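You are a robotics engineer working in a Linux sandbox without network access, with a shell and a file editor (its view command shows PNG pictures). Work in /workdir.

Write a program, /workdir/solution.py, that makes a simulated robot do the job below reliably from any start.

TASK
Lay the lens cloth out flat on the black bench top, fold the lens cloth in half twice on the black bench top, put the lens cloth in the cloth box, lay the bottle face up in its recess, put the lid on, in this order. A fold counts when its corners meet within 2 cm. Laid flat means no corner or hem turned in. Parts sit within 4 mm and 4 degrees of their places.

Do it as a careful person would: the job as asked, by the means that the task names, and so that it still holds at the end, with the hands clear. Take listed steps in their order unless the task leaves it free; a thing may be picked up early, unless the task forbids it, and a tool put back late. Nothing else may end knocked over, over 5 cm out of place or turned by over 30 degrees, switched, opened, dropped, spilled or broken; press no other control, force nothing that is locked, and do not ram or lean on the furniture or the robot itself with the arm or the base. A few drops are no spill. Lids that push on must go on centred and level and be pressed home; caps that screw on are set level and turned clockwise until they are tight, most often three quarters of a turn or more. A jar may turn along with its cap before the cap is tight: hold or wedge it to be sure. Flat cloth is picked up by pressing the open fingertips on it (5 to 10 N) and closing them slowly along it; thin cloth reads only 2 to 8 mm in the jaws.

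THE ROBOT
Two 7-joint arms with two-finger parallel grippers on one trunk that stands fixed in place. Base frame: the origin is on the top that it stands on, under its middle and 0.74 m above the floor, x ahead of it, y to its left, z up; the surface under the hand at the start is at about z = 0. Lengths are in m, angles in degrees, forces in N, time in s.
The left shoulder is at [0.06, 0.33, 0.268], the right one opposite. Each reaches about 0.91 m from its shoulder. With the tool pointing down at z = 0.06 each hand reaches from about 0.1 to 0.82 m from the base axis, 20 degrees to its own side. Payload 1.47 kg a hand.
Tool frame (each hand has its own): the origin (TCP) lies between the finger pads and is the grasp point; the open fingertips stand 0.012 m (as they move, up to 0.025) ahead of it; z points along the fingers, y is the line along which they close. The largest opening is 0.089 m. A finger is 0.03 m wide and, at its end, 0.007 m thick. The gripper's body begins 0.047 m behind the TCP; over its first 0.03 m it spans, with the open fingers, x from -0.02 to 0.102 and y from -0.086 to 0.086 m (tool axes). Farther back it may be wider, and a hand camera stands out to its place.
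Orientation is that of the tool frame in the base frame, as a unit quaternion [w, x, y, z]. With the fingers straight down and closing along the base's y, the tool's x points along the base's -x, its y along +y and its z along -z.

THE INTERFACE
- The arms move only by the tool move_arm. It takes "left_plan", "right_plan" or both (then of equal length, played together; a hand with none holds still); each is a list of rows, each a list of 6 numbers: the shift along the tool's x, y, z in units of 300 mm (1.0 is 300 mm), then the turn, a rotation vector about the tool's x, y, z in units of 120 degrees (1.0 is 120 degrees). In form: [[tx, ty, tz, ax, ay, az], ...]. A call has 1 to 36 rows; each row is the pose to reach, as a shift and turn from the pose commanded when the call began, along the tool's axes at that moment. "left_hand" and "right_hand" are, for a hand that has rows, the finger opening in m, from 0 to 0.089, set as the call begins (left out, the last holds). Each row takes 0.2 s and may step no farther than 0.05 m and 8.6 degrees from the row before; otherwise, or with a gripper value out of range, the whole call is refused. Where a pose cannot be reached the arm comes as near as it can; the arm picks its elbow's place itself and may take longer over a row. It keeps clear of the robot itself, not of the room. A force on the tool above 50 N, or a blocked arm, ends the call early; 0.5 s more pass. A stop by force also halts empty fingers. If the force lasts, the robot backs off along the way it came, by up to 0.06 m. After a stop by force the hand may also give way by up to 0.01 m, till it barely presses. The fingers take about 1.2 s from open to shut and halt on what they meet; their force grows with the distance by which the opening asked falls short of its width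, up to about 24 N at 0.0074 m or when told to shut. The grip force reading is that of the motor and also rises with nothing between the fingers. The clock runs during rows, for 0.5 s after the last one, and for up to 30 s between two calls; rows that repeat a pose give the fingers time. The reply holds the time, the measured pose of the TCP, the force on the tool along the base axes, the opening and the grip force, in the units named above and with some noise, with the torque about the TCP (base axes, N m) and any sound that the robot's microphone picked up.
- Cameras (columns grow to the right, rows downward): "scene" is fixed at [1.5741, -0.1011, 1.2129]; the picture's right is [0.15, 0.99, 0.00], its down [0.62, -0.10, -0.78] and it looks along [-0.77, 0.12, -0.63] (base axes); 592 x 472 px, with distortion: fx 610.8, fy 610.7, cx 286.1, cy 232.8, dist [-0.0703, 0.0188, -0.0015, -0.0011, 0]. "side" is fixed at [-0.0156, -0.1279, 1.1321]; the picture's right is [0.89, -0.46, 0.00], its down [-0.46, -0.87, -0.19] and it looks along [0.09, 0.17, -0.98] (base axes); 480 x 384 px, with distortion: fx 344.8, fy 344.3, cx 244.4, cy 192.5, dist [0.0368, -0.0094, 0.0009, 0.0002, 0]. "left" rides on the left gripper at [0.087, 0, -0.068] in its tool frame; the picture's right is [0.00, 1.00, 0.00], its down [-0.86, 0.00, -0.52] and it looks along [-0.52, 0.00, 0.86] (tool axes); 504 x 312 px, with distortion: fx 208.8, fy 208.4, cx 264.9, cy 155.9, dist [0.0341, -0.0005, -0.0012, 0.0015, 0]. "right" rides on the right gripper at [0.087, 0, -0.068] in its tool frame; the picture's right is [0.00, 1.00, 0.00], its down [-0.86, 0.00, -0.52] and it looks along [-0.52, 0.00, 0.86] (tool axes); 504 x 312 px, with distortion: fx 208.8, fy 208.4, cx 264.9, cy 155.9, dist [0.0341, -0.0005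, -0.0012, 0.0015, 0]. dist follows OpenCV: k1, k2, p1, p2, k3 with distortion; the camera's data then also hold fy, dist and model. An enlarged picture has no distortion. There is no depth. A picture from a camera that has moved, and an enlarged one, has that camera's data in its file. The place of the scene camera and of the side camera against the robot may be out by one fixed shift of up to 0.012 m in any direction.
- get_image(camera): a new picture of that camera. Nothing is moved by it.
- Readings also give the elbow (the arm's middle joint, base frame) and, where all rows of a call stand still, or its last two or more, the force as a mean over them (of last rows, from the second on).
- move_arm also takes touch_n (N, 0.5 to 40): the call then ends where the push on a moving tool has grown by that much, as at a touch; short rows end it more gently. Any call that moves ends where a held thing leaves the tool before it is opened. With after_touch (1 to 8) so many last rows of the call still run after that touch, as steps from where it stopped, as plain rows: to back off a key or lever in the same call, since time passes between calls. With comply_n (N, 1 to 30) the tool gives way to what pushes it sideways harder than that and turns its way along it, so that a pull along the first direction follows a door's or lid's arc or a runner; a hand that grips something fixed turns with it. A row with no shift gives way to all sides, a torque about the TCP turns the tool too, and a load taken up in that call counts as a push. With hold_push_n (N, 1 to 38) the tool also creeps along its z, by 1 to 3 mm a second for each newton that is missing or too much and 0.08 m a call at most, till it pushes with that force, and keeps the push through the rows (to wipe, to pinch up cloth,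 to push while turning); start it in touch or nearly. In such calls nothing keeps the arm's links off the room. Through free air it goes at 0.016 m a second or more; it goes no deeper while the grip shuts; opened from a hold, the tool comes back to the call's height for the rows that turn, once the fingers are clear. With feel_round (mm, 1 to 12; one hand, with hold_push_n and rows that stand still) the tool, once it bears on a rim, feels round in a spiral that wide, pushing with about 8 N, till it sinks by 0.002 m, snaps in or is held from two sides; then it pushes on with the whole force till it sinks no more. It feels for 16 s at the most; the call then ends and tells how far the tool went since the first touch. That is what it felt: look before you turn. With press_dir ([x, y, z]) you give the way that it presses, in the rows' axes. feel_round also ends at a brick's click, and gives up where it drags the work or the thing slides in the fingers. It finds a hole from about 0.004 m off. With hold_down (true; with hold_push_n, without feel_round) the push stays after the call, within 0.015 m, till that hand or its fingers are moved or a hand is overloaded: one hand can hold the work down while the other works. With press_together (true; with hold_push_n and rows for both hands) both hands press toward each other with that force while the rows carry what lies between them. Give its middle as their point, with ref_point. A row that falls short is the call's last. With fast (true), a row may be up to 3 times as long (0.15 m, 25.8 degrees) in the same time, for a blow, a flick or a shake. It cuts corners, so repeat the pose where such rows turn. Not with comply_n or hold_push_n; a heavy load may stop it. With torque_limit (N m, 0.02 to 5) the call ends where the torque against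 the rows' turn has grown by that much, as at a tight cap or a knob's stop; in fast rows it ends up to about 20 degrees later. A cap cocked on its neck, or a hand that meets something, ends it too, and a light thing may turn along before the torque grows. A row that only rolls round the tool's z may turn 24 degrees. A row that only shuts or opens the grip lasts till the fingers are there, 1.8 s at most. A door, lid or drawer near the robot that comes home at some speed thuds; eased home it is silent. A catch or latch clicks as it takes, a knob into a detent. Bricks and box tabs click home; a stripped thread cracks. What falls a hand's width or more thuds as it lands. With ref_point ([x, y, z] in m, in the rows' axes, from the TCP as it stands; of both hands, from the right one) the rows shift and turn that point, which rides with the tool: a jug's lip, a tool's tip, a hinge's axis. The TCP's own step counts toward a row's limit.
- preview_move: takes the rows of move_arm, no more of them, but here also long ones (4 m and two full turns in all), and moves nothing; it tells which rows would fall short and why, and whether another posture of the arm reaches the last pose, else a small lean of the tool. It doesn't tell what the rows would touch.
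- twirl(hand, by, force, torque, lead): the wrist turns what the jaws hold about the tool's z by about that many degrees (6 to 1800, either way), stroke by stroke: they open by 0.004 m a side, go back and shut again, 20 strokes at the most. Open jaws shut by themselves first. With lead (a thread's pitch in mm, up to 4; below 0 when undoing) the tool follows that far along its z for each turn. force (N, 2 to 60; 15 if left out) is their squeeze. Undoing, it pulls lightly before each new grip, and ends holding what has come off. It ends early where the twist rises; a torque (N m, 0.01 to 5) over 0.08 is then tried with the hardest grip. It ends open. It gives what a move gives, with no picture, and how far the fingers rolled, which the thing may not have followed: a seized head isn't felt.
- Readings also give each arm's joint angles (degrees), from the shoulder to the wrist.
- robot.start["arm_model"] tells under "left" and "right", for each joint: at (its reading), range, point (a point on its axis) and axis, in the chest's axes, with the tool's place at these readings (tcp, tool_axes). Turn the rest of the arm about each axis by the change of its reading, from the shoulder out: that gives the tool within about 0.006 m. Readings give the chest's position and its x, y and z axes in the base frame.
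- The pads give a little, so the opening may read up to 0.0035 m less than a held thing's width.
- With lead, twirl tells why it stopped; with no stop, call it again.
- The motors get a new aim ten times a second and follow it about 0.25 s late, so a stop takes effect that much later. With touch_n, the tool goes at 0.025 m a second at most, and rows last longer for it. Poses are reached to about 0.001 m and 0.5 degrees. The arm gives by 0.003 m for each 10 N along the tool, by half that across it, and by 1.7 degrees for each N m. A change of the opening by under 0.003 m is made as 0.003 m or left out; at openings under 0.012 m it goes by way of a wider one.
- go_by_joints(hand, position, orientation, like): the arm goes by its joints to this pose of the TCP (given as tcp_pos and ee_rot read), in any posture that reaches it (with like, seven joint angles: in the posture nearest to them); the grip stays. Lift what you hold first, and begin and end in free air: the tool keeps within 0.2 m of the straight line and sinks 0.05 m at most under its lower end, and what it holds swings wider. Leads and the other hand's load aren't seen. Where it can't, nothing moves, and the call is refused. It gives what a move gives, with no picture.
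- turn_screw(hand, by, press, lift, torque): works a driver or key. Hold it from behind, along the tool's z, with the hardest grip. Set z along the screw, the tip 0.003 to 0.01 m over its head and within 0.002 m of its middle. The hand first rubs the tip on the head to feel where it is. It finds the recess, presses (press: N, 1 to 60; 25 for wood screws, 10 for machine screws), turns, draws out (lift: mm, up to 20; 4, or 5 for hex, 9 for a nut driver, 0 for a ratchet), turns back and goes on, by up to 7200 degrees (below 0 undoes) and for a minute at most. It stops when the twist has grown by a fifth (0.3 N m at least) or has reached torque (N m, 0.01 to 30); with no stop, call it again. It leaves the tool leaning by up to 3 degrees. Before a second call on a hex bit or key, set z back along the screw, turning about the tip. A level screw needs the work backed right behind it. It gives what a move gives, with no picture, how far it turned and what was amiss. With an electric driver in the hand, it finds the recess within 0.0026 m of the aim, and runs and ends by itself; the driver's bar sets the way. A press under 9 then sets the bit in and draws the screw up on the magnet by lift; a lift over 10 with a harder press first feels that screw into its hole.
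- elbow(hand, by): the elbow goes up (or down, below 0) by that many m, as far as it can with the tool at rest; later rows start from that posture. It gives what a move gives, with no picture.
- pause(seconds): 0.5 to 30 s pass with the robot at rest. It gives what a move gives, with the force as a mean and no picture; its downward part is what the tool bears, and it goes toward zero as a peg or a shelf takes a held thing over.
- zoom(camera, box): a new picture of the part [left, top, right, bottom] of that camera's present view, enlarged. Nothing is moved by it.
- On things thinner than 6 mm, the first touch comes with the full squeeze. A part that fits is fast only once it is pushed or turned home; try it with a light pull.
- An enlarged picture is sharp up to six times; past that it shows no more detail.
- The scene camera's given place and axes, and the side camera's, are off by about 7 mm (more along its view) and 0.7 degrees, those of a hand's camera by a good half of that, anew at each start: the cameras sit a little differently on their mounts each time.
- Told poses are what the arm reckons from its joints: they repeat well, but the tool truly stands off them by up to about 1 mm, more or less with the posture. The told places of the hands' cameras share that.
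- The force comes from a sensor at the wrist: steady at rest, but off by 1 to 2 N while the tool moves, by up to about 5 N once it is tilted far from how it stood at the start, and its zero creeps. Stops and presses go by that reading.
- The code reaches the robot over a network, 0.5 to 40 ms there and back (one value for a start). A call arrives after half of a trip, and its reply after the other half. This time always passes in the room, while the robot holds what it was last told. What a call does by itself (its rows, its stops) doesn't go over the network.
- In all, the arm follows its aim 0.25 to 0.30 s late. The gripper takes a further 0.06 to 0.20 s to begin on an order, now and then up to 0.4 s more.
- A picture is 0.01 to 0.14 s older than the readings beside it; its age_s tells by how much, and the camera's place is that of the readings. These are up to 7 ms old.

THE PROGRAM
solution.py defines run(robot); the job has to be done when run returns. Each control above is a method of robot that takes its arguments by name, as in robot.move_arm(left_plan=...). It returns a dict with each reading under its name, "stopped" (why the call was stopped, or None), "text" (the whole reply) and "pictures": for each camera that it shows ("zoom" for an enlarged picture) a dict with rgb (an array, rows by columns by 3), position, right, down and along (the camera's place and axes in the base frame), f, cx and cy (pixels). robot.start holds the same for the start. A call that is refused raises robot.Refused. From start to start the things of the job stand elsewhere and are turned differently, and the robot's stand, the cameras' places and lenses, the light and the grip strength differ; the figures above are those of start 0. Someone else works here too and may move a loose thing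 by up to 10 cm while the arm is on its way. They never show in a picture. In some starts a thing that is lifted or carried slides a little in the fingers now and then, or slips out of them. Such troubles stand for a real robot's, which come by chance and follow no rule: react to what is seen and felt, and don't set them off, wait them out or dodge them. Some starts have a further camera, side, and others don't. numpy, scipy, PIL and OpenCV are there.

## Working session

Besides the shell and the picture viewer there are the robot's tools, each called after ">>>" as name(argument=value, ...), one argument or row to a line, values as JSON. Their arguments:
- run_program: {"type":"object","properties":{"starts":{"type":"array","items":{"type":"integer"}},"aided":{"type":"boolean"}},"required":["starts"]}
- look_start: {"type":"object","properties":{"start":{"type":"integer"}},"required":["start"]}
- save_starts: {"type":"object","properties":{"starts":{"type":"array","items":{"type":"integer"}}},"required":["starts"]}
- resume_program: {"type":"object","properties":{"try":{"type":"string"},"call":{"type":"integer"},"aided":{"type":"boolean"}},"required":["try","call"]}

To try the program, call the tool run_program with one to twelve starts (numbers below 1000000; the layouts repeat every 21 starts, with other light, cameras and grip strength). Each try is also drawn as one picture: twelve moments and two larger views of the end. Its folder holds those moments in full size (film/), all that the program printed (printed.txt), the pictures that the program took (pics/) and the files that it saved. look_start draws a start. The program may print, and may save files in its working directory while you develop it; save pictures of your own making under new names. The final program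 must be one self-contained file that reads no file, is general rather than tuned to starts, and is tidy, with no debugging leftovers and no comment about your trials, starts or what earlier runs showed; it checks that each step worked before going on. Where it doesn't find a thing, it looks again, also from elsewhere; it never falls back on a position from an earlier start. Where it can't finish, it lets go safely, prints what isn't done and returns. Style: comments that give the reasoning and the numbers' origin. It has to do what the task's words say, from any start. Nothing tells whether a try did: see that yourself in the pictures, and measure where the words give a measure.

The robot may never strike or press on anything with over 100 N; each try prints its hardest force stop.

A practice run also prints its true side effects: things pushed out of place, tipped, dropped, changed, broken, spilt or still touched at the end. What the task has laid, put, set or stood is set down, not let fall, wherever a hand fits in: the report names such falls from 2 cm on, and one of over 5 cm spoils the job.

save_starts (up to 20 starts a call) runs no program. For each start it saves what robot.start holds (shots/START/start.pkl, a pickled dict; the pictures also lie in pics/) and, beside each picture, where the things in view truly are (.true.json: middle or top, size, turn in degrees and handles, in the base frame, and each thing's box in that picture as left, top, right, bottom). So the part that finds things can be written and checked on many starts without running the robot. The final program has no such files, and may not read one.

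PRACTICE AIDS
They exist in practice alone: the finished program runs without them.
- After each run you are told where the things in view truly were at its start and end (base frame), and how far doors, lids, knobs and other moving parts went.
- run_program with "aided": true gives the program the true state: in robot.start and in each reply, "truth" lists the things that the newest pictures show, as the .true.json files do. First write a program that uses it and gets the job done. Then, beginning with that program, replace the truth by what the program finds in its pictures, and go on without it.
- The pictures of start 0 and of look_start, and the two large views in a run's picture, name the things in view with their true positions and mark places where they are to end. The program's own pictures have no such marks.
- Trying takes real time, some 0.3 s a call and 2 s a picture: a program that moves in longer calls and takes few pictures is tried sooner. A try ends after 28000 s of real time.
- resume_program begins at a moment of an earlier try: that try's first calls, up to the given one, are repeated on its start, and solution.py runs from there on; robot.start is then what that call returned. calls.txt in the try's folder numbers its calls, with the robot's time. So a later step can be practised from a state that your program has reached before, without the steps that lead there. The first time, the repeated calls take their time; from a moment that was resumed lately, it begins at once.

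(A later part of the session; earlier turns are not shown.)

```bash
cd /workdir; cat src/60_job.py
```

```text
# ---------------------------------------------------------------------- job
PATIENCE = 2200    # seconds after which a cloth that is not yet flat is given up
EMPTY = 0.001      # shut jaws read less than this only with nothing between them

OUT = 0.07         # the cloth is laid down so far ahead of its place, and then drawn back over the bench's edge

# How far inside a tip the fingers close, and from what opening. A small bite gets a single
# layer most often, a larger one holds more surely.
BITES = ((0.016, 0.04), (0.022, 0.05), (0.025, 0.07), (0.035, 0.06))
# A pinch leaves a crease. One across a tip makes that curl, whereas the hem keeps one along itself flat.
HEM_BITES = ((0.023, 0.042), (0.022, 0.05), (0.025, 0.07))


class Job:
    def __init__(self, robot):
        self.arms = Arms(robot)
        self.eyes = Eyes(self.arms)
        self.porter = Porter(self.arms, self.eyes)
        self.things = self.arms.things
        self.place = None
        self.surprises = 0
        self.last_spread = None

    # ------------------------------------------------------------ getting ready
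    def survey(self):
        arms, eyes = self.arms, self.eyes
        for hand, thing in (("left", BOX), ("right", LID)):
            self.park()
            self.things[thing] = eyes.calibrate(hand, thing, eyes.find(hand, thing).frame)
        self.porter.locate(BOTTLE, "right")

    @property
    def lane(self):
        """The y along which the folded cloth lies: there both hands can clamp it at the bench's edge."""
        return min(-0.06, self.place[1] + 0.02)

    def make_room(self):
        """Chooses the place for the flat cloth, and moves the bottle and the lid out of its way."""
        # That place is at the bench's front edge, clear of the box, and as nearly between the
        # shoulders as that allows, because both hands must work close to them.
        box_edge = corners_of(self.things[BOX], *BOX.size[:2])[:, 1].min()
        self.place = np.array([BENCH_FRONT - CLOTH / 2 - 0.01, min(0.0, box_edge - CLOTH / 2 - 0.04)])
        left, right = self.place[1] + CLOTH / 2 + 0.07, min(self.place[1] - CLOTH / 2 - 0.07, self.lane - 0.17)
        zone = (np.array([self.place[0] + 0.02, (left + right) / 2, 0]), (CLOTH + 0.11, left - right))
        lid_aside = np.array([0.385, right - LID.width / 2 - 0.01, 0])
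        lid_goes = apart(self.things[LID], LID.size, *zone) < -0.005
        taken = [zone] + [(lid_aside, np.add(LID.size, 0.02))] * int(lid_goes)

        def clear(frame, gap=0.0):
            return all(apart(frame, BOTTLE.size, *area) > gap for area in taken)

        bottle = self.things[BOTTLE]
        if not clear(bottle):
            # The room that is left lies round the right column; the bench ends 0.955 right of the box.
            arm = self.arms.arm["right"]
            spots = [np.r_[arm.shoulder[:2] + radius * towards(heading), heading + askew] for radius in (0.16, 0.19, 0.22)
                     for heading in range(-90, 91, 10) for askew in (0, bottle[2] - arm.heading(bottle))]
            spots = [spot for spot in spots if spot[1] > self.things[BOX][1] - 0.88 and clear(spot, 0.01)
                     and apart(spot, BOTTLE.size, self.things[LID], LID.size) > 0.01]
            self.porter.shift(BOTTLE, sorted(spots, key=lambda spot: dist(spot[:2], bottle[:2])), clear)
        if lid_goes:
            self.porter.shift(LID, [lid_aside], lambda frame: apart(frame, LID.size, *zone) > -0.005)

    def take_stock(self):
        """Someone has moved something: measures all things anew, and clears the cloth's place again."""
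        self.surprises += 1
        for hand, thing in (("right", LID), ("right", BOTTLE), ("left", BOX)):
            self.porter.locate(thing, hand)
        self.make_room()

    # ------------------------------------------------------------ handling cloth
    def holds(self, *hands):
        return self.arms.rehearsing or all(EMPTY < self.arms.opening(h) < 0.012 for h in hands)

    def see_cloth(self, xy=None, height=0.44):
        """The outline of the whole cloth, seen from above."""
        looks = [("right", self.place if xy is None else xy)] + [(h, np.array(place)) for h in HANDS for place in SEARCH[h][:2]]
        for hand, place in looks:
            try:
                for _ in range(4):
                    self.arms.park(other(hand))
                    view = self.eyes.look(hand, place, height, 0.26, 0)
                    if self.surprises < 2 and not self.porter.accounts_for(view):
                        self.take_stock()
                        continue
                    outline = Outline(view)
                    if outline.true.mean() > 0.97 or dist(outline.middle, place) < 0.03:
                        if outline.share < 0.08:  # half of what the tightest heap covers
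                            raise Trouble("that yellow patch is too small")
                        return outline
                    place = outline.middle
            except Trouble as trouble:
                print(f"looking for the cloth: {trouble}")
        raise Trouble("the cloth is not to be seen")

    def _closing_yaw(self, hand, xy, inward, later=0):
        """Closing along inward, with the cloth towards the other hand's side if the wrist allows that,
        now and when it has turned on by later."""
        yaws = inward + 90 * SIDE[hand] + np.array([0, 180])
        rolls = wrap(yaws - self.arms.arm[hand].heading(xy))
        return yaws[np.argmin(np.maximum(np.maximum(abs(rolls), abs(rolls + later)), 125))]

    def pinch(self, spots, opening):
        """Presses the open fingertips on the cloth ({hand: (xy, yaw)}), closes them slowly, and lifts
        a little. Returns whether all hands hold."""
        arms = self.arms
        poses = {h: arms.grasp_pose(h, xy, yaw) for h, (xy, yaw) in spots.items()}
        hands = list(poses)
        arms.move({h: [raised(q, 0.09), raised(q, 0.04)] for h, q in poses.items()}, grip=opening)
        arms.move({h: raised(q, 0.02) for h, q in poses.items()}, exact=True, touch_n=4)
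        arms.grip(hands, opening, rest=2, hold_push_n=8)
        for narrower in (0.03, 0.014, 0.0):
            self._squeeze(hands, narrower, hold_push_n=8)
        # A finger that drags on the bare bench spends part of the squeeze; a second try gets it all.
        weak = [h for h in hands if arms.now[h + "_grip_force"] < 12 and self.holds(h)]
        if weak:
            self._squeeze(weak, 0.009)
            self._squeeze(weak, 0.0)
        try:
            arms.rise(hands, 0.05)
        except Slip:
            return False
        return self.holds(*hands)

    def _squeeze(self, hands, opening, **options):
        try:
            self.arms.grip(hands, opening, **options)
        except Slip:  # cloth that bunches up between the fingers is taken for a loss
            self.arms.grip(hands, opening, **options)

    def take(self, hand, tip, bites=BITES, turn=0, later=0):
        """Pinches the cloth at that tip, closing along its bisector or, turned by 45 degrees, across
        one of its hems. The wrist is left free to turn on by later. Returns the tip as it was last seen."""
        for bite, opening in bites:
            yaw = self._closing_yaw(hand, tip.xy, tip.inward + turn, later)
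            view = self.eyes.look(hand, tip.xy, 0.21, 0.09, yaw)
            if not self.arms.rehearsing:
                closer = Outline(view).farthest(tip.inward + 180, tip.xy)
                if dist(closer.xy, tip.xy) > 0.041:
                    raise Trouble("the cloth has moved")
                tip = closer if abs(wrap(closer.inward - tip.inward)) < 25 else closer._replace(inward=tip.inward)
            xy = tip.xy + bite * towards(tip.inward + turn) + 0.014 * bool(turn) * towards(tip.inward - turn)
            if self.pinch({hand: (xy, self._closing_yaw(hand, xy, tip.inward + turn, later))}, opening):
                return tip
            self.let_go(hand)
        raise Trouble("the cloth could not be pinched")

    def let_go(self, *hands):
        self.arms.grip(hands, 0.04)
        self.arms.rise(hands, 0.12, fast=True)

    def wipe_off(self, ways):
        """Lets go and strokes the pinched fold out, each hand along its bearing."""
        arms = self.arms
        arms.grip(list(ways), 0.03)
        strokes = {}
        for h in ways:
            stroke = [arms.arm[h].eased(shifted(arms.at(h), t * towards(ways[h]))) for t in np.linspace(0, 0.035, 4)]
            strokes[h] = [raised(q, touch_height(q, 0.03) + 0.003) for q in stroke]
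        arms.move(strokes)
        arms.rise(list(ways), 0.12, fast=True)

    def pull(self, reading="force"):
        """How hard the cloth pulls the hands together."""
        if self.arms.rehearsing:
            return 0.0
        between = unit(self.arms.at("left")[:3] - self.arms.at("right")[:3])
        return np.subtract(self.arms.now["right_" + reading], self.arms.now["left_" + reading]) @ between / 2

    def lift_slack(self, *stops):
        """Moves both hands through these poses, in which a cloth that is rightly held stays slack."""
        for poses in stops:
            self.arms.move(poses)
            if self.pull() > 4:  # twice the sensor's error
                raise Trouble("there is too little cloth between the hands")

    def stretch(self, pair, first, last):
        """Parts the hands (pair(half span) gives their poses) until the cloth pulls, which it does all at
        once. Returns half the span at which it was last slack."""
        forces = []
        for half in np.arange(first, last, 0.005):
            self.arms.move(pair(half), rest=2)
            forces.append(self.pull("mean force"))
            if forces[-1] > min(forces[0] + 0.9, 2.5):
                break
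        if not self.holds(*HANDS):
            raise Slip("the cloth has slipped")
        return half - 0.005

    # ------------------------------------------------------------ laying it flat
    def pinchable(self, hand, xy):
        """Whether that hand can get its fingers down there, clear of the other things."""
        if xy[0] > BENCH_FRONT or self.arms.arm[other(hand)].radius(xy) < COLUMN_BERTH:
            return False
        if any(outside(xy[None], frame, *thing.size[:2])[0] < 0.03 for thing, frame in self.things.items()):
            return False
        return 0.17 < self.arms.arm[hand].radius(xy) < 0.70 and np.hypot(*xy) > 0.14

    def fetch(self, outline, hand, thing, alongs, acrosses):
        """If the cloth lies on that thing, the hand lifts it off at one of these places. Returns whether it did."""
        arms, frame = self.arms, self.things[thing]
        spots = [frame[:2] + along * towards(frame[2]) + across * towards(frame[2] + 90) for along, across in product(alongs, acrosses)]
        depths = [cv2.pointPolygonTest(outline.points.astype(np.float32), tuple(spot), True) for spot in spots]

        def lift(spot):
            yaw = arms.arm[hand].yaw_near(spot, frame[2], 180)
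            arms.park(other(hand))
            arms.hop(hand, arms.arm[hand].eased(pose(spot, 0.14, yaw)))
            with arms.working_on(thing):
                if not self.pinch({hand: (spot, yaw)}, 0.04):
                    self.let_go(hand)
                    raise Slip("the cloth could not be pinched")
                arms.rise([hand], 0.38, step=0.02)

        for i in np.argsort(-np.minimum(depths, 0.03), kind="stable"):
            if depths[i] > 0.01 and arms.can(lift, spots[i]):
                lift(spots[i])
                return True
        return False

    def first_hold(self, outline, preferred):
        """Takes the cloth by its most outstanding tip, or from the box or the lid. Returns the hand that has it."""
        if self.fetch(outline, "left", BOX, COMPARTMENT + np.array([0, -0.05, 0.05]), (0, -0.05, 0.05)):
            return "left"
        choices = [(dist(tip.xy, outline.middle) - 0.001 * tip.angle - 0.1 * abs(self.arms.arm[h].radius(tip.xy) - 0.4)
                    + 0.05 * (h == preferred), h, tip)
                   for tip in outline.tips(170) for h in HANDS if self.pinchable(h, tip.xy + 0.02 * towards(tip.inward))]
        for _, hand, tip in sorted(choices, key=lambda choice: -choice[0]):
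            try:
                self.arms.park(other(hand))
                self.take(hand, tip)
                return hand
            except Trouble as trouble:
                print(f"taking the cloth: {trouble}")
                self.recover()
        if self.fetch(outline, "right", LID, (0.06, -0.06, 0.11, -0.11), (0, 0.04, -0.04, 0.075, -0.075)):  # clear of its knob
            return "right"
        raise Trouble("no tip of the cloth is in reach")

    def drape(self, hand, top=0.47):
        """Lets the cloth hang from the hand at that height and trails it down on the bench, so that
        what hung lowest, which is a corner, becomes its tail."""
        arms, y, side = self.arms, self.place[1], SIDE[hand]
        way = [pose((0.37, y + side * (out - 1.3 * (0.47 - top))), z) for out, z in ((0.08, 0.32), (0.24, 0.17), (0.34, 0.095)) if z < top - 0.1]
        way.insert(0, pose((0.37, y - side * 0.14), top))
        here = arms.at(hand)
        arms.move({hand: [raised(here, max(here[2], 0.12)), raised(way[0], max(here[2], 0.25))]})
        arms.move({hand: way[0]}, step=0.016, rest=3)  # slowly, or it leaves the bench swinging
        arms.move({hand: way[1:]})
        if not self.holds(hand):
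            raise Slip("the cloth has slipped")

    def trail(self, hand):
        """Drapes the cloth. Returns its outline, the index of its tail in that, and the line from the hand to the tail."""
        for top in (0.47, 0.33):
            self.drape(hand, top)
            outline = Outline(self.eyes.look(other(hand), np.array([0.36, self.place[1] - SIDE[hand] * 0.03]), 0.38, 0.25, 0))
            tail = int(np.argmax(np.linalg.norm(outline.points - self.arms.at(hand)[:2], axis=1)))
            axis = outline.points[tail] - self.arms.at(hand)[:2]
            print("trail", hand, round(np.linalg.norm(axis), 3))
            if np.linalg.norm(axis) > 0.23:  # a shorter bundle has come down beside the cloth's place
                break
            self.arms.park(other(hand))
        return outline, tail, axis

    def unfurl(self, outline):
        """From any state to one with a free hem. One hand gets a corner, the other a point on a hem near
        the opposite corner. The cloth hangs folded along the line between them; as that misses the
        diagonal, the larger part juts out with two neighbouring corners when it is laid down.
        Returns where the first hand's corner lies."""
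        arms = self.arms
        keeper = "right" if self.place[1] > -0.04 else "left"  # it will end the farther from its column
        hand = self.first_hold(outline, other(keeper))
        for trails in range(6):
            outline, tail, axis = self.trail(hand)
            length = np.linalg.norm(axis)
            # only from a corner does the cloth trail much longer than a hem
< truncated lines 278-329 >
... def spread(self, corners, way):
        """Lifts the cloth by two corners so that it hangs open, and lays it down."""
        arms = self.arms
        # A hem that is pinched along itself hangs doubled, and only falls open beyond the bench's edge.
        yaws, turns = {}, {h: -45 * SIDE[h] * (way == 1 and abs(tip.angle - 90) < 20) for h, tip in corners.items()}
        x, y = self.place
        self.park()
        for hand in sorted(HANDS, key=lambda h: corners[h].xy[0]):
            # a hand that turned the long way round would wind the cloth about its fingers
            tip, arm, hanging = corners[hand], arms.arm[hand], -SIDE[hand] * (90 + 45 * way)
            later = wrap(hanging - tip.inward) + arm.heading(tip.xy) - arm.heading((x, y + 0.14 * SIDE[hand]))
            tip = self.take(hand, tip, HEM_BITES if turns[hand] else BITES, turns[hand], later)
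            yaws[hand] = arms.at(hand)[3] + wrap(hanging - tip.inward)
            if abs(yaws[hand] - arm.heading((x, y + 0.14 * SIDE[hand]))) > 170:
                raise Barred(f"the {hand} wrist cannot turn so far")
            if arms.rehearsing and awkwardness(arms.at(hand)[4:], arms.at(hand)[3]) > 27:
                raise Barred("a hand that leans so far would miss the cloth")

        def pair(half, ahead=0.05, z=0.345):
            # close to the shoulders the wrists lean forward, side by side
            lean = np.clip((0.06 - ahead) * 700 * z, 0, 42)
            return {h: pose((x + ahead, y + half * SIDE[h]), z, yaws[h], (lean, 0)) for h in HANDS}

        def go(*stops, **options):
            arms.move({h: [pair(half, *stop)[h] for stop in stops] for h in HANDS}, **options)

        # the hem swings round its middle, so that the hands keep their distance
        half = 0.125 if all(turns.values()) else 0.115
        hem = arms.at("left")[:2] - arms.at("right")[:2]
        stops = [{h: raised(arms.at(h), 0.09) for h in HANDS}]
        for t in (1 / 3, 2 / 3, 1):
            blend = {h: (1 - t) * stops[0][h] + t * pair(half, 0.04, 0.2)[h] for h in HANDS}
            middle = (blend["left"][:2] + blend["right"][:2]) / 2
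            reach = ((1 - t) * min(np.hypot(*hem) / 2, 0.133) + t * half) * towards(90 + (1 - t) * wrap(bearing(hem) - 90))
            stops.append({h: np.r_[middle + SIDE[h] * reach, blend[h][2:]] for h in HANDS})
        self.lift_slack(*stops, pair(half))
        half = self.stretch(pair, half, 0.155)
        if way == 1:
            # The lower hem touches down on a shallow slope, as long as the arms allow, so that the bench
            # strokes its corners outwards. From there the hands come down at 45 degrees, so the cloth is laid
            # without sliding; then they draw it taut and let its corners drop beyond the edge, provided that
            # enough of it trails behind to keep it on the bench.
            back = next((back for back in (-0.215, -0.195) if arms.can(go, (back, 0.335), (back + 0.01, 0.31))), -0.175)
            go((back, 0.335), step=0.025, rest=4)
            go((back + 0.01, 0.31), (-0.075, 0.272), step=0.02)
            go((0.025, 0.172), step=0.035)
            trails = arms.rehearsing or any(Outline(self.eyes.snap(h)).points[:, 0].min() < x - 0.07 for h in HANDS)
            go(*([(0.15, 0.047), (0.125 + OUT, 0.03)] if trails else [(0.125, 0.036)]), step=0.035)
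            return self.let_go(*HANDS)
        # The cloth is let down before the bench and drawn up over its edge.
        go((0.215, 0.345), step=0.025, rest=3)
        go((0.215, 0.13), (0.15, 0.07), (-0.02, 0.045), (OUT - 0.125, 0.032), step=0.03)
        outward = {h: 135 * SIDE[h] for h in HANDS}
        if arms.can(self.wipe_off, outward):
            self.wipe_off(outward)
        else:
            self.let_go(*HANDS)

    def press(self, hand, q, opening, force):
        """Sets the fingertips on the cloth at q and presses. The last millimetres go slowly, as the bench is hard."""
        arms, z = self.arms, touch_height(q, opening)
        if dist(arms.at(hand)[:2], q[:2]) > 0.05:
            arms.hop(hand, arms.arm[hand].eased(raised(q, 0.12)))
        if arms.at(hand)[2] > z + 0.02:
            arms.move({hand: [raised(q, 0.06), raised(q, z + 0.02)]}, grip=opening, rest=3)
            arms.move({hand: raised(q, z + 0.005)}, exact=True, touch_n=2)
        arms.move({hand: raised(q, z - 0.005)}, exact=True, step=0.0015, touch_n=2)
        arms.grip([hand], opening, rest=1, hold_push_n=force)

    def slide(self, hand, q, opening, by):
        """Draws the cloth over the bench, under fingertips that press on it at q."""
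        self.press(hand, q, opening, 4)
        self.arms.move({hand: shifted(self.arms.at(hand), by)}, step=0.008, exact=True, hold_push_n=4)
        self.arms.rise([hand], 0.12)

    def upright(self, hand, xy, inward):
        """A pose at xy in which the flat ends of both fingers bear on the cloth, one behind the other along inward."""
        q = self.arms.grasp_pose(hand, xy, self._closing_yaw(hand, xy, inward))
        if np.hypot(*q[4:]) > 5:
            raise Trouble("a leaning hand would rumple the corner")
        return q

    def tease(self, hand, tip, by):
        """Flattens a ridge behind a corner: the edge of the shut fingers pins the tip and draws it out by that much."""
        outward = towards(tip.inward + 180)
        self.slide(hand, self.upright(hand, tip.xy + 0.002 * outward, tip.inward), 0.0, by * outward)

    def knead(self, hand, corner, inward, depth):
        """Flattens a tip that curls up. The cloth keeps a sharp crease until it is creased the other way: so the
        outer finger strokes the tip down and pins it, and the fingers raise a ridge at that depth and smooth it out."""
        arms = self.arms
        q = self.upright(hand, corner + depth * towards(inward), inward)
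        hover = raised(q, touch_height(q, 0.04) + 0.005)
        behind = shifted(hover, 0.06 * towards(inward))  # clear of a tip that has flipped right over
        arms.hop(hand, raised(behind, 0.12))
        arms.move({hand: [raised(behind, 0.045), behind]}, grip=0.04, rest=1)
        arms.move({hand: hover}, exact=True, step=0.012)
        self.press(hand, q, 0.04, 5)
        for opening in (0.012, 0.046):
            self._squeeze([hand], opening, hold_push_n=5)
        arms.rise([hand], 0.12)

    def withdraw(self, hand):
        """Opens the hand where it is, draws it back along its fingers and parks it."""
        arms = self.arms
        if arms.opening(hand) < 0.02:
            arms.grip([hand], 0.03)
        if arms.at(hand)[2] < 0.09:
            back = arms.at(hand) + np.r_[arms.frame(hand)[1].apply([0, 0, -0.045]), 0, 0, 0]
            column = arms.arm[other(hand)]
            back = shifted(back, max(COLUMN_BERTH + 0.02 - column.radius(back), 0) * towards(column.heading(back)))
            arms.move({hand: [back, raised(back, 0.12)]}, step=0.02)
        arms.park(hand)

    def recover(self):
        """Clears the hands away. Cloth that hangs from them stays with one hand, which lays it on the bench."""
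        bearers = [h for h in HANDS if self.holds(h) and self.arms.at(h)[2] > 0.07][:1]
        steps = [(self.withdraw, h) for h in HANDS if h not in bearers]
        steps += [(step, h) for h in bearers for step in (self.drape, self.withdraw)]
        for step, hand in steps + [(self.withdraw, h) for h in HANDS]:  # one hand may have been in the other's way
            try:
                step(hand)
            except Trouble as trouble:
                print(f"clearing the {hand} hand: {trouble}")

    def park(self):
        try:
            self.arms.park("right", "left")
        except Trouble:
            self.arms.park("left", "right")

    def by_either_hand(self, hands, action, *args):
        """Does the action with the first of these hands that is free to. Returns whether one was."""
        for hand in hands:
            self.arms.park(other(hand))
            if self.arms.can(action, hand, *args):
                try:
                    action(hand, *args)
                    return True
                except Barred:
                    self.withdraw(hand)
        return False

    def inspect(self, outline, corner, inward):
        """The true tip at that corner of the outline, and its height. From over the cloth's middle a raised tip
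        seems farther out than it is; a close view from another side shows by how much."""
        yaw = self._closing_yaw("right", corner, inward)
        try:
            outlines = outline, Outline(self.eyes.look("right", corner, 0.21, 0.08, yaw, yaw + 180))
        except Barred:
            outlines = outline, outline
        tips = [o.farthest(inward + 180, corner).xy for o in outlines]
        slants = [(tip - o.eye[:2]) / o.eye[2] for tip, o in zip(tips, outlines)]
        base = slants[0] - slants[1]
        height = max(0, (tips[0] - tips[1]) @ base / max(base @ base, 0.1))
        return Tip(tips[1] - height * slants[1], inward, 90), height

    def tend(self, outline, fit, tries, ease):
        """Looks closely at each corner, and mends the first that needs it, though not more than twice by the same
        means. Returns None if it has touched one, else the corners' flaws (1 is as much as a fold can bear)."""
        flaws = []
        for corner in fit.corners:
            inward, which = bearing(fit.frame[:2] - corner), tuple(corner > fit.frame[:2])
            self.arms.park("left")
            tip, height = self.inspect(outline, corner, inward)
            short = (tip.xy - corner) @ towards(inward)
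            print("corner", corner, round(short * 1000), round(height * 1000))
            # A raised tip goes on curling when it is lifted. On the right it will come to lie underneath and turn in.
            flaws.append(max(short / 0.011, (short + height) / (0.015 if which[1] else 0.012)) / ease)
            curled = height > 0.0065 or short > 0.02
            tries[which, curled] += flaws[-1] > 0.85
            if flaws[-1] > 0.85 and tries[which, curled] <= 2:
                depth = 0.026 if (short > 0.02) == (tries[which, curled] == 2) else 0.033  # a large flap is creased farther in
                mend = (self.knead, corner, inward, depth) if curled else (self.tease, tip, short - 0.001)
                if self.by_either_hand(HANDS[::-1], *mend):
                    return None
        return np.array(flaws)

    def draw(self, outline, by):
        """Draws the cloth that far over the bench, by the side that goes ahead, so that it stays flat.
        Returns whether a hand was free to."""
        offsets = outline.points - outline.middle
        in_line = np.abs(offsets @ left_of(unit(by))) < 0.04
        lead = outline.middle + ((offsets[in_line] @ unit(by)).max() - 0.05) * unit(by)
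        by = by + 0.008 * unit(by)  # what the cloth lags behind the fingers

        def pull(hand):
            end = self.arms.grasp_pose(hand, lead + by, bearing(by) + 180)
            self.slide(hand, shifted(end, -by), 0.07, by)

        return self.by_either_hand(HANDS[::1 if lead[1] < 0 else -1], pull)

    def bring_in(self, outline, fit, tries):
        """Draws the cloth back from the bench's edge or, if it lies open, to its place. Returns whether it did."""
        by = self.place - fit.frame[:2]
        if outline.points[:, 0].max() > BENCH_FRONT - 0.002:
            near = outline.points[np.abs(outline.points[:, 1] - outline.middle[1]) < 0.04, 0].min()
            back = np.clip(near - self.place[0] + CLOTH / 2, 0.012, 0.12)
            by = np.array([-back, np.clip(self.place[1] - outline.middle[1], -back / 3, back / 3)])
        elif outline.share < 0.88 or np.hypot(*by) < 0.025 + 0.015 * tries["draw"]:
            return False
        tries["draw"] += 1
        return tries["draw"] <= 4 and self.draw(outline, by)

    def lay_anew(self, outline, fit, flaws, sure):
        """Spreads the cloth by its most promising hem. sure: where a true corner is known to lie, or None.
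        Returns whether there was a hem."""
        nearly_flat = outline.share > 0.88
        if nearly_flat:
            tips = [Tip(outline.nearest(corner), bearing(fit.frame[:2] - corner), 90) for corner in fit.corners]
            flaws = 20 * np.clip(flaws - 0.7, 0, 2)
        else:
            tips = [tip for tip in outline.tips(130) if tip.angle > 30]
            known = [sure is not None and dist(tip.xy, sure) < 0.05 for tip in tips]
            flaws = [0 if certain else abs(tip.angle - 90) + 10 for tip, certain in zip(tips, known)]
            tips = [tip._replace(angle=45) if certain else tip for tip, certain in zip(tips, known)]  # it lies doubled
        self.park()
        for corners, kind in self.hems(tips, flaws, nearly_flat):
            if kind == (-1, 0) and outline.share < 0.65:
                continue  # that is no hem, but the fold by which it was laid down
            if self.arms.can(self.spread, corners, kind[0]):
                print("way", *kind)
                self.last_spread = kind
                self.spread(corners, kind[0])
                return True
        return False

    def flatten(self):
        """Works until the cloth lies flat. Returns its outline."""
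        sure, share_before, spreads, tries = None, 0.5, 0, Counter()
        for _ in range(90):
            if self.arms.now["time"] > PATIENCE:
                break
            try:
                outline = self.see_cloth()
                fit = outline.fit(CLOTH, CLOTH)
                print(f"share {outline.share:.2f} stray {fit.stray:.3f} {(fit.gaps*1000).round()} {(fit.excess*1000).round()}")
                if self.bring_in(outline, fit, tries):
                    continue
                # A corner that is turned in by as little as 2 cm leaves a gap of 14 mm.
                flaws = fit.gaps / 0.011
                if fit.gaps.max() < 0.03 and max(fit.stray, *np.abs(fit.excess)) < 0.022:
                    ease = min(1 + 0.04 * spreads, 1.35)  # each handling leaves creases of its own
                    flaws = self.tend(outline, fit, tries, ease)
                    if flaws is None:
                        continue
                    if max(flaws) < 1 and max(fit.stray / 0.009, *np.abs(fit.excess) / 0.013) < ease:
                        return outline
                # Spreading goes on as long as it opens the cloth further, but not for ever.
                spreads += 1
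                promising = sure is not None or (outline.share > min(0.75, share_before + 0.05) and spreads % 9 > 0)
                known, sure, share_before, tries = sure, None, outline.share, Counter()
                if not (promising and self.lay_anew(outline, fit, flaws, known)):
                    sure, self.last_spread = self.unfurl(outline), None
            except Trouble as trouble:
                print(f"laying the cloth flat: {trouble}")
                self.recover()
        raise Trouble("the cloth would not lie flat")
```

```bash
cd /workdir; cat src/70_fold.py src/80_run.py
```

```text
# ------------------------------------------------------------------ folding
HALF = CLOTH / 2
BOX_FLOOR = 0.004
OVERHANG = 0.032     # so much of the folded cloth juts over the bench's edge to be taken by its faces
ASKEW = 55           # the fingers come at a corner by so many degrees from the side: only so can they lie level
BITE = OVERHANG - 0.004
END = 0.02           # the middle line is pinched so far from its ends: the fingers, 0.03 wide, must be all on the cloth
INSET = {"left": 0.016, "right": 0.025}  # how far from the cloth's side the fingertips reach in


def clamp_pose(hand, point, slope, yaw=0.0, opening=0.0):
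    """The pose of a hand that holds a front corner of the cloth, which rises into the jaws by slope
    degrees. The point is that corner of the lower fingertip which lies deepest under the cloth."""
    side = SIDE[hand]
    upright = rotation(pose((0, 0), 0, side * (ASKEW - 90), 90 * towards(side * ASKEW)))
    rot = Rot.from_euler("yz", [-slope, yaw], degrees=True) * upright
    length = TIPS_DOWN - 0.055 + np.sqrt(0.055 ** 2 - (opening / 2 - 0.0085) ** 2)  # the fingers swing on links
    return pose_of(point - rot.apply([-0.015, -side * opening / 2, length]), rot)


class Folder(Job):
    """A pinch from above gets the top layer only. So once the cloth is folded, it is slid over the
    bench's edge, and all layers are clamped there by their faces."""

    def at_edge(self, hand, y, stops, opening, **options):
        """Moves the lower fingertip through these stops (beyond the bench's edge, above its top)."""
        way = [clamp_pose(hand, np.array([BENCH_FRONT + out, y, z]), 10, 0, opening) for out, z in stops]
        if dist(self.arms.at(hand)[:3], way[0][:3]) > 0.12:
            self.arms.hop(hand, self.arms.arm[hand].eased(raised(way[0], 0.11)))
        self.arms.move({hand: way}, grip=opening, exact=True, **options)

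    def shelf(self, y):
        """Sets the left hand's lower finger before the edge, so that the loose corners slide on to it and do not droop."""
        self.at_edge("left", y, [(0.02, 0.03)], 0.04, rest=3)
        self.at_edge("left", y, [(0.015, -0.005), (0.003, -0.005)], 0.04, step=0.02)

    def scoop(self, hand, y):
        """Brings the lower finger up under the drooping edge of the cloth."""
        self.at_edge(hand, y, [(0.045, 0.02)], 0.07, rest=2)
        self.at_edge(hand, y, [(0.045, -0.04), (0.005, -0.04)], 0.07, step=0.025)
        self.at_edge(hand, y, [(0.005, -0.028), (0.012, -0.012), (0.012, 0.002), (0.004, 0.002)], 0.07, step=0.01)

    def clamp(self, hand, y, layers):
        """Closes the upper finger down on the lower one, in steps, so that the lower one stays put.
        If it misses a layer, the cloth is scooped up again."""
        for attempt in range(3):
            if attempt:
                self.at_edge(hand, y, [(0.004, 0.002)], 0.04)
                self.at_edge(hand, y, [(0.045, 0.002)], 0.04, step=0.015)
                self.scoop(hand, y)
            for opening in (0.055, 0.04, 0.03, 0.016, 0.0):
                if opening < self.arms.opening(hand) + 0.002:
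                    self.at_edge(hand, y, [(0.004, 0.002)], opening, rest=1 if opening else 3)
            print("clamp", hand, self.arms.opening(hand))
            # each layer adds some 0.9 mm, give or take half of that; far more is a bunch
            if self.arms.rehearsing or 0.0004 + 0.0007 * layers < self.arms.opening(hand) < 0.008:
                return
        raise Trouble("not all layers are in the fingers")

    def unclamp(self, hands, outward):
        arms = self.arms
        arms.grip(hands, 0.016)
        arms.move({h: [shifted(raised(arms.at(h), arms.at(h)[2] + up), out * outward) for out, up in ((0.035, 0.02), (0.035, 0.08))]
                   for h in hands}, step=0.015)

    def first_fold(self, outline):
        """Pinches both ends of the middle line and lifts it, so that the halves hang side by side with
        their hems level, and lays them down together."""
        arms = self.arms
        # The cloth shears easily, so the middle of a hem is taken from that hem's own tips.
        tips = sorted((outline.farthest(bearing(corner - outline.middle), corner).xy
                       for corner in outline.fit(CLOTH, CLOTH).corners), key=lambda xy: xy[0])
        ends = {"right": outline.nearest(np.mean(tips[:2], axis=0)), "left": outline.nearest(np.mean(tips[2:], axis=0))}
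        line = bearing(ends["left"] - ends["right"])
        spots = {h: (ends[h] - END * SIDE[h] * towards(line), line) for h in HANDS}
        self.park()
        for h in ("right", "left"):
            arms.hop(h, raised(arms.grasp_pose(h, *spots[h]), 0.12))
        if not self.pinch(spots, 0.04):
            raise Slip("the cloth could not be pinched")
        span = dist(arms.at("left")[:2], arms.at("right")[:2])

        def pair(along, z):
            return {h: pose((BENCH_FRONT - 0.012 - END - span * (h == "right"), self.lane - along), z) for h in HANDS}

        # The hems touch down on a shallow slope, as long as the box allows, so that the bench strokes them outwards.
        start = max(-0.16, self.lane + 0.045 - corners_of(self.things[BOX], *BOX.size[:2])[:, 1].min())
        arms.rise(HANDS, HALF + 0.04, step=0.02)
        arms.move(pair(start, HALF + 0.03), step=0.02, rest=3)
        course = [(start + 0.008, HALF + 0.013), (-0.05, HALF - 0.013), (0.03, 0.056), (HALF / 2 - 0.015, 0.034)]
        arms.move({h: [pair(along, z)[h] for along, z in course] for h in HANDS}, step=0.02)
        arms.grip(HANDS, 0.014)  # opened wider, the inner fingers would push the top layer along
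        arms.move({h: [pair(HALF / 2 - 0.005, z)[h] for z in (0.06, 0.14)] for h in HANDS}, step=0.02)

    def second_fold(self, frame):
        """Clamps the front end, trails the cloth on to the bench so that its other end lies at the front,
        and lays the held end on that."""
        arms = self.arms
        hems, _, _, crease = corners_of(np.r_[frame[:2], wrap(frame[2], 180)], CLOTH, HALF)
        lane = hems[1] - HALF / 2
        self.park()
        self.shelf(hems[1] - INSET["left"])
        # pressed next to the crease, both layers move as one
        self.press("right", pose(crease + [-0.045, 0.042], 0), 0.06, 4)
        arms.move({"right": shifted(arms.at("right"), [BENCH_FRONT + OVERHANG - hems[0], 0])}, step=0.005, exact=True, hold_push_n=4)
        arms.rise(["right"], 0.12)
        self.clamp("left", hems[1] - INSET["left"], 2)
        self.scoop("right", hems[1] - HALF + INSET["right"])
        self.clamp("right", hems[1] - HALF + INSET["right"], 2)

        def go(*stops, y=lane, yaw=0.0, **options):
            arms.move({h: [clamp_pose(h, np.r_[(x, y) + (HALF / 2 - INSET[h]) * towards(yaw + 90 * SIDE[h]), z], slope, yaw)
                           for x, z, slope in stops] for h in HANDS}, exact=True, **options)

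        edge, hang = BENCH_FRONT, CLOTH - BITE
        go((edge - 0.005, 0.04, 35), (edge - 0.03, 0.1, 60), (edge - 0.05, 0.18, 80), (edge - 0.03, hang + 0.03, 90), step=0.025)
        go((edge + 0.02, hang + 0.02, 90), step=0.015, rest=2)
        go((edge + 0.02, hang - 0.02, 90), (edge - 0.10, 0.19, 90), (edge - 0.16, 0.17, 84), step=0.025)
        for back, slope in ((0.196, 80), (0.216, 77), (0.236, 74), (0.256, 70)):  # until the far end is on the bench
            go((edge - back, 0.16, slope), step=0.02, rest=1)
            points = Outline(self.eyes.snap("right", np.array([edge - 0.07, lane, 0]), 0.12)).points
            if points[:, 0].max() < edge - 0.002:
                break
        end = points[(np.abs(points[:, 1] - lane) < 0.055) & (points[:, 0] > points[:, 0].max() - 0.03)]
        slope, x = np.polyfit(end[:, 1] - lane, end[:, 0], 1)
        sides = points[np.abs(points[:, 0] - x + 0.04) < 0.01, 1]
        y, yaw = (sides.min() + sides.max()) / 2, -np.degrees(np.arctan(slope))
        print("end", np.array([x, y, yaw, np.ptp(sides)]))
        # In the box the upper layers will fall back along the diagonal; they get half of that as a head start.
        go((x - 0.13, 0.125, 80), (x - 0.055, 0.05, 50), (x - BITE - 0.002, 0.02, 40), y=y + 0.007, yaw=yaw, step=0.02)
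        self.unclamp(HANDS, towards(yaw))

    def stow(self, frame):
        """Clamps the four loose corners, so that the folded cloth hangs by its diagonal, and trails it into the box."""
        arms = self.arms
        box = self.porter.locate(BOX, "left").frame
        self.park()
        y = max(corners_of(frame, HALF, HALF), key=sum)[1]
        self.shelf(y - INSET["left"])
        # Folded twice it is stiff enough to be pushed by its back, which keeps the layers together.
        q = pose((frame[0] - HALF / 2 - 0.035, frame[1]), 0.04, 0)
        arms.hop("right", raised(q, 0.12))
        arms.move({"right": raised(q, 0.03)}, grip=0.08, rest=2)
        arms.move({"right": raised(q, 0.005)}, exact=True, touch_n=3)
        q = raised(arms.at("right"), arms.at("right")[2] + 0.001)
        arms.move({"right": [q, np.r_[BENCH_FRONT + OVERHANG - HALF - 0.005, q[1:]]]}, step=0.008, exact=True)
        self.clamp("left", y - INSET["left"], 4)
        back = shifted(arms.at("right"), [-0.01, 0])
        arms.move({"right": [back, raised(back, 0.12)]})
        arms.park("right")
        corner, diagonal = np.array([BENCH_FRONT + OVERHANG, y]), HALF * np.sqrt(2)
        hang = diagonal - 0.03
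        # the clamp is a little off the diagonal, so the trail is too
        middle, way = box[:2] + (COMPARTMENT + 0.007) * towards(box[2]) - 0.009 * towards(box[2] + 90), box[2] + 50

        def over(along, z, tilt=0.0):
            return tip_pose(middle + along * towards(way), z + BOX_FLOOR, way - 90, tilt * towards(way))

        arms.move({"left": [tip_pose(corner - back * towards(45), z, ASKEW - 90, tilt * towards(ASKEW))
                            for back, z, tilt in ((0.04, 0.04, 55), (0.09, 0.12, 20), (0.14, hang + 0.02, 0), (0.14, hang + 0.08, 0))]}, step=0.02)
        arms.move({"left": over(-0.06, hang + 0.08)}, step=0.02, rest=2)
        with arms.working_on(BOX):
            arms.move({"left": over(-0.115, hang + 0.015)}, step=0.015, rest=1)
            arms.move({"left": [over(-0.10, hang - 0.01), over(0.03, 0.06, 15), over(diagonal / 2 - 0.037, 0.025, 20)]}, step=0.015)
            arms.grip(["left"], 0.016)
            arms.move({"left": [over(diagonal / 2 - 0.027, z, 20) for z in (0.06, 0.12)]}, step=0.015)

    def check_fold(self, outline, length, width):
        """The frame of a well folded cloth of that size. Layers that miss each other make the outline
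        too large, and corners that are turned in leave a gap."""
        fit = outline.fit(length, width)
        print("fold", fit.frame, round(fit.stray, 4), (fit.gaps * 1000).round(), (fit.excess * 1000).round())
        if max(fit.stray, *fit.gaps, *fit.excess) > 0.0135 or fit.excess.min() < -0.026:
            raise Trouble("the fold is not neat")
        return fit.frame

    def see_fold(self, length):
        """The frame of the cloth, folded to that length, once all of it lies on the bench."""
        place = np.array([BENCH_FRONT - 0.015 - length / 2, self.lane])
        outline = self.see_cloth(place, 0.42)
        if outline.points[:, 0].max() > BENCH_FRONT + 0.002:
            self.draw(outline, np.array([min(place[0] - length / 2 - outline.points[:, 0].min(), -0.01), 0]))
            outline = self.see_cloth(place, 0.42)
        frame = self.check_fold(outline, length, HALF)
        if abs(wrap(frame[2], 90 if length == HALF else 180)) > 10:
            raise Trouble("the fold does not face the bench's edge")
        return frame

    def from_fold(self, length, step):
        """Checks the fold and does the next step. A mishap at the edge mostly leaves the fold as it was."""
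        for _ in range(3):
            frame = self.see_fold(length)
            try:
                return step(frame)
            except Trouble as trouble:
                print(f"taking up the folded cloth: {trouble}")
                self.recover()
        raise Trouble("the folded cloth could not be taken up")

    def see_stowed(self):
        box = self.porter.locate(BOX, "left").frame
        middle = box[:2] + COMPARTMENT * towards(box[2])
        frame = self.check_fold(Outline(self.eyes.look("left", middle, 0.36, 0.16, box[2]), BOX_FLOOR + 0.006), HALF, HALF)
        print("stowed", frame[:2] - middle)
        if dist(frame[:2], middle) > 0.03:
            raise Trouble("the cloth is not in its compartment")

    def pack_cloth(self):
        for _ in range(5):
            outline = self.flatten()
            try:
                self.first_fold(outline)
                self.from_fold(CLOTH, self.second_fold)
                self.from_fold(HALF, self.stow)
                return self.see_stowed()
            except Trouble as trouble:
                print(f"folding the cloth: {trouble}")
                self.recover()
        raise Trouble("the cloth would not fold")

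    def pack_bottle(self):
        self.porter.install(BOTTLE, self.place)
        del self.things[BOTTLE]

    def close_box(self):
        self.porter.install(LID, self.place - [0, 0.02])


def run(robot):
    job = Folder(robot)
    steps = [("finding the things", job.survey), ("making room", job.make_room),
             ("laying out, folding and packing the cloth", job.pack_cloth),
             ("packing the bottle", job.pack_bottle), ("putting the lid on", job.close_box)]
    for done, (_, step) in enumerate(steps):
        try:
            step()
        except (Trouble, Unsafe, robot.Refused) as trouble:
            print(f"Stopped, as {trouble}. Not done: {'; '.join(name for name, _ in steps[done:])}.")
            break
    with suppress(Unsafe):
        job.recover()
```

```bash
cd /workdir; cat src/50_rigid.py
```

```text
# ------------------------------------------------------------- rigid things
Grip = namedtuple("Grip", "take held put")  # the poses for closing, for the thing upright in the fingers, and for its goal


class Porter:
    """Finds and carries the box's lid and the bottle."""

    def __init__(self, arms, eyes):
        self.arms, self.eyes = arms, eyes
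        self.things = arms.things

    def at_box(self, frame):
        return BOX in self.things and outside(frame[None, :2], self.things[BOX], *BOX.size[:2])[0] < 0.02

    def locate(self, thing, hand):
        """Measures where the thing now stands. If that hand does not find it, the other one searches."""
        guess = self.things.get(thing)
        lift = thing.seat[2] if guess is not None and self.at_box(guess) else 0.0
        for searcher in (hand, other(hand)):
            self.arms.park(other(searcher))
            try:
                seen = self.eyes.find(searcher, thing, guess, lift)
                self.things[thing] = seen.frame
                return seen
            except Trouble as trouble:
                print(f"{searcher} hand: {trouble}")
        raise Trouble(f"the {thing.name} was not found")

    def accounts_for(self, view):
        """Whether all that is blue or green in the working area belongs to a thing at its known place.
        Left of the box lie other people's things."""
        low, high = (WALL_X + 0.01, self.things[BOX][1] - 0.95), (BENCH_FRONT - 0.01, self.things[BOX][1] + 0.22)
        for _, edge, _ in view.patches(is_blue, LID.top, 0.002) + view.patches(is_green, BOTTLE.top, 0.0006):
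            away = np.min([outside(view.on_plane(edge, z), frame, *thing.size[:2])
                           for thing, frame in self.things.items() for z in (0, thing.size[2])], axis=0)
            inside = ((view.on_plane(edge, 0) > low) & (view.on_plane(edge, 0) < high)).all(axis=1)
            if inside.mean() > 0.6 and np.mean(inside & (away > 0.025)) > 0.15:
                return False
        return True

    def grips(self, hand, thing, seen, goals, floor):
        """Ways to take the thing and put it down at a goal, either way round, the best first. The hand
        leans as little as will do, and about the line of closing, so that the pads stay flat on the thing;
        leaning away from the camera lets that see what is held. Only in a tight place does it close
        rolled or turned askew; the thing then falls into line with the pads as they meet it."""
        arm = self.arms.arm[hand]

        def roomy(q, margin=0.008):
            return self.arms.suits(hand, q, margin) and self.arms.suits(hand, raised(q, q[2] + 0.025), margin)

        def cost(grip):
            lean = grip.held[4:] @ towards(grip.held[3])
            return round(max(-lean, 3 * lean)), 2 * abs(grip.put[3] - grip.held[3]) + abs(grip.held[3] - arm.heading(grip.held))

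        rough = thing is BOTTLE and floor == 0 and not self.at_box(seen.frame)
        liberties = product((0, 6, -6, 12, -12, 18, -18), (0, 18, -18, 35, -35)) if rough else [(0, 0)]
        for roll, askew in sorted(liberties, key=lambda degrees: 2.5 * abs(degrees[0]) + abs(degrees[1])):
            frame, holds = seen.frame + [0, 0, askew], []
            for lean, turn in product(range(-42, 34, 3), thing.turns):
                yaw = arm.yaw_near(frame, frame[2] + turn)
                held = pose(frame[:2], 0, yaw, lean * towards(yaw))
                held[2] = touch_height(held, thing.thickness) + thing.tips_at + seen.lift
                take = held + np.r_[0, 0, 0, 0, roll * towards(yaw + 90)]
                holds += [(take, held)] * int(roomy(take))
            for goal in goals if rough and roll == askew == 0 else goals[:12]:
                grips = []
                for (take, held), flip in product(holds, (0, 180)):
                    put = raised(moved(held, frame, goal + [0, 0, flip]), held[2] - seen.lift + floor)
                    grips.append(Grip(take, held, np.r_[put[:3], arm.yaw_near(put, put[3]), put[4:]]))
                # the elbow drifts on the way to the box, which takes a further 8 mm of room
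                free = (grip for grip in sorted(grips, key=cost) if roomy(grip.put, 0.016 if floor else 0.008))
                yield from islice(free, 1 if roll or askew else 8)

    def holds(self, hand, thing):
        return self.arms.rehearsing or abs(self.arms.opening(hand) - thing.thickness) < 0.004

    def pick_up(self, hand, thing, q, spare):
        """Closes the fingers on the thing, coming down with that much to spare between them."""
        arms = self.arms
        arms.hop(hand, arms.arm[hand].eased(raised(q, max(0.12, q[2] + 0.05))))
        arms.move({hand: raised(q, q[2] + 0.045)}, grip=thing.thickness + spare, rest=4)
        if arms.move({hand: [raised(q, q[2] + 0.025), q]}, touch_n=6):
            raise Trouble(f"the fingers met something above the {thing.name}")
        arms.grip([hand], 0.0)
        if not self.holds(hand, thing):
            raise Slip(f"the {thing.name} is not in the fingers")

    def swing(self, hand, thing, goal):
        """Takes the held thing to the goal pose, at that pose's height. Beside the arm's column it goes
        round that, and it is turned mostly where it is the farthest from it."""
        arm = self.arms.arm[hand]
        pivot = np.r_[arm.shoulder[:2], 0]

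        def to_front(q):
            excess = arm.heading(q) - np.clip(arm.heading(q), -45, 45)
            return [moved(q, pivot, pivot - [0, 0, turn]) for turn in np.linspace(0, excess, 1 + int(abs(excess) / 10 + 0.99))]

        out, back = to_front(raised(self.arms.at(hand), goal[2])), to_front(goal)[::-1]
        first, last = out[-1], back[0]
        turn = arm.yaw_near(last, last[3]) - first[3]
        across = []
        for t in np.linspace(0, 1, 3 + int(abs(turn) / 12))[1:-1]:
            share = t ** 2 if arm.radius(last) > arm.radius(first) else 1 - (1 - t) ** 2
            across.append(moved(first, np.r_[first[:2], 0], np.r_[first[:2] + t * (last - first)[:2], turn * share]))
        for leg in (out, across + back) if len(out) > 1 else (out + across + back,):
            self.arms.move({hand: leg}, step=0.03, exact=thing is LID)
            self.arms.elbow_up(hand)
        if not self.holds(hand, thing):
            raise Slip(f"the {thing.name} has slipped")

    def lower(self, hand, q):
        """Lowers the held thing until it stands. Returns how far above q that is."""
        self.arms.move({hand: raised(q, q[2] + 0.02)}, exact=True, step=0.02)
        self.arms.move({hand: raised(q, q[2] - 0.006)}, exact=True, touch_n=5)
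        return self.arms.at(hand)[2] - q[2]

    def seat(self, hand, thing, q):
        """Lowers the thing into its seat, which has some 3 mm of play. If it comes to stand high,
        on a rim, the hand tries 4 mm to each side, and stays where it got the lowest."""
        heights = {}
        for along, across in sorted(product((0, 0.004, -0.004), repeat=2), key=lambda step: np.hypot(*step)):
            offset = tuple(along * towards(q[3]) + across * towards(q[3] + 90))
            heights[offset] = self.lower(hand, shifted(q, offset))
            print("high", round(heights[offset], 4))
            if heights[offset] < thing.seated_within:
                return
            self.arms.rise([hand], q[2] + 0.02, exact=True)
        self.lower(hand, shifted(q, min(heights, key=heights.get)))

    def release(self, hand, thing, spare):
        self.arms.grip([hand], thing.thickness + spare)
        self.arms.move({hand: raised(self.arms.at(hand), self.arms.at(hand)[2] + 0.02)})
        self.arms.rise([hand], 0.135)

    def _transfer(self, hand, thing, grip, from_box, to_box, height):
        arms = self.arms
        self.pick_up(hand, thing, grip.take, thing.spare_in_box if from_box else 0.03)
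        self.swing(hand, thing, raised(grip.put, height))
        if to_box:
            self.seat(hand, thing, grip.put)
        else:
            self.lower(hand, grip.put)
        if to_box and thing is LID:
            arms.grip([hand], 0.0, rest=4, hold_push_n=15, press_dir=list(arms.frame(hand)[1].inv().apply([0, 0, -1])))
        self.release(hand, thing, thing.spare_in_box if to_box else 0.012)

    def carry(self, hand, thing, seen, goals):
        """Takes the thing to the first of the goals for which all moves are free. Returns whether there was one."""
        arms = self.arms
        arms.park(other(hand))
        from_box, to_box = self.at_box(seen.frame), self.at_box(goals[0])
        seen = seen._replace(lift=seen.lift if from_box or seen.lift > 0.004 else 0.0)
        with arms.working_on(thing, *[BOX] * int(from_box or to_box)) as frames:
            # A thing that tips or slides in the fingers would catch the box's rim, so it is carried as high as may be.
            for grip, lift in ((grip, lift) for grip in islice(self.grips(hand, thing, seen, goals, thing.seat[2] * to_box), 150)
                               for lift in ((BOX.top + 0.045, BOX.top + 0.025) if from_box or to_box else (0.045,))):
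                height = grip.held[2] + max(lift - seen.lift, 0.015)
                if arms.can(self._transfer, hand, thing, grip, from_box, to_box, height):
                    try:
                        self._transfer(hand, thing, grip, from_box, to_box, height)
                    except Barred:
                        if self.holds(hand, thing) and arms.now[hand + "_grip_force"] > 5:  # back to where it came from
                            arms.rise([hand], height, exact=True)
                            self.swing(hand, thing, raised(grip.held, height))
                            self.lower(hand, grip.held)
                        raise
                    finally:
                        frames[thing] = np.r_[arms.at(hand)[:2], seen.frame[2] + arms.at(hand)[3] - grip.held[3]]
                        self._empty(hand, thing)
                    return True
        return False

    def _empty(self, hand, thing):
        """After a mishap: sets down what the hand still holds, right where it is, and clears the hand away."""
        arms = self.arms
        if arms.now[hand + "_grip_force"] > 5:
            if self.holds(hand, thing):
                arms.move({hand: raised(arms.at(hand), TIPS_DOWN)}, touch_n=5)
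            self.release(hand, thing, thing.spare_in_box)
        arms.rise([hand], 0.135)

    def shift(self, thing, goals, will_do):
        """Puts the thing on the bench at one of the goals, unless the place where it stands will do."""
        for _ in range(10):
            try:
                seen = self.locate(thing, self._nearer_hand(thing))
                if seen.lift < 0.004 and will_do(seen.frame):
                    return
                hand = self._nearer_hand(thing)
                if not any(self.carry(h, thing, seen, goals) for h in (hand, other(hand))):
                    break
            except Trouble as trouble:
                print(f"moving the {thing.name}: {trouble}")
        raise Trouble(f"the {thing.name} could not be moved")

    def _nearer_hand(self, thing):
        return "left" if self.things[thing][1] > 0 or self.at_box(self.things[thing]) else "right"

    def install(self, thing, middle):
        """Puts the thing on its seat at the box. Only the left hand reaches that from every start, so the
        thing first goes to the middle of the bench; there it also gets its turn."""
        along, turn, floor = thing.seat

        def seat():
            box = self.locate(BOX, "left").frame
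            return np.r_[box[:2] + along * towards(box[2]), box[2] + turn]

        def handy(frame):
            return apart(frame, thing.size, self.things[BOX], BOX.size) > 0.02 and any(
                dist(frame[:2], spot[:2]) < slack and abs(wrap(frame[2] - spot[2], 180)) < 500 * slack for spot in spots)

        slack = thing.slack
        for _ in range(12):
            try:
                spots = self._free_spots(thing, np.r_[middle, self.things[BOX][2] + turn])
                self.shift(thing, spots, handy)
                goal = seat()
                if not self.carry("left", thing, self.locate(thing, "left"), [goal]):
                    slack = 0.02
                    raise Trouble("the way to the box is not free")
                seen = self.locate(thing, "left")
                if thing is BOTTLE:  # the box may have been moved meanwhile; under the lid, the height tells
                    goal = seat()
                print("seated", seen.frame - goal, seen.lift - floor)
                if -0.006 < seen.lift - floor < thing.seated_within and dist(seen.frame[:2], goal[:2]) < 0.012:
                    return
                print(f"the {thing.name} is not in its seat")
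            except Trouble as trouble:
                print(f"placing the {thing.name}: {trouble}")
        raise Trouble(f"the {thing.name} would not go into its seat")

    def _free_spots(self, thing, wanted):
        spots = [wanted + [x, y, 0] for y in (0, -0.04, 0.04, -0.1, 0.1) for x in (0, -0.04)]
        return [spot for spot in spots if all(apart(spot, thing.size, frame, t.size) > 0.03
                                              for t, frame in self.things.items() if t is not thing)] or [wanted]
```

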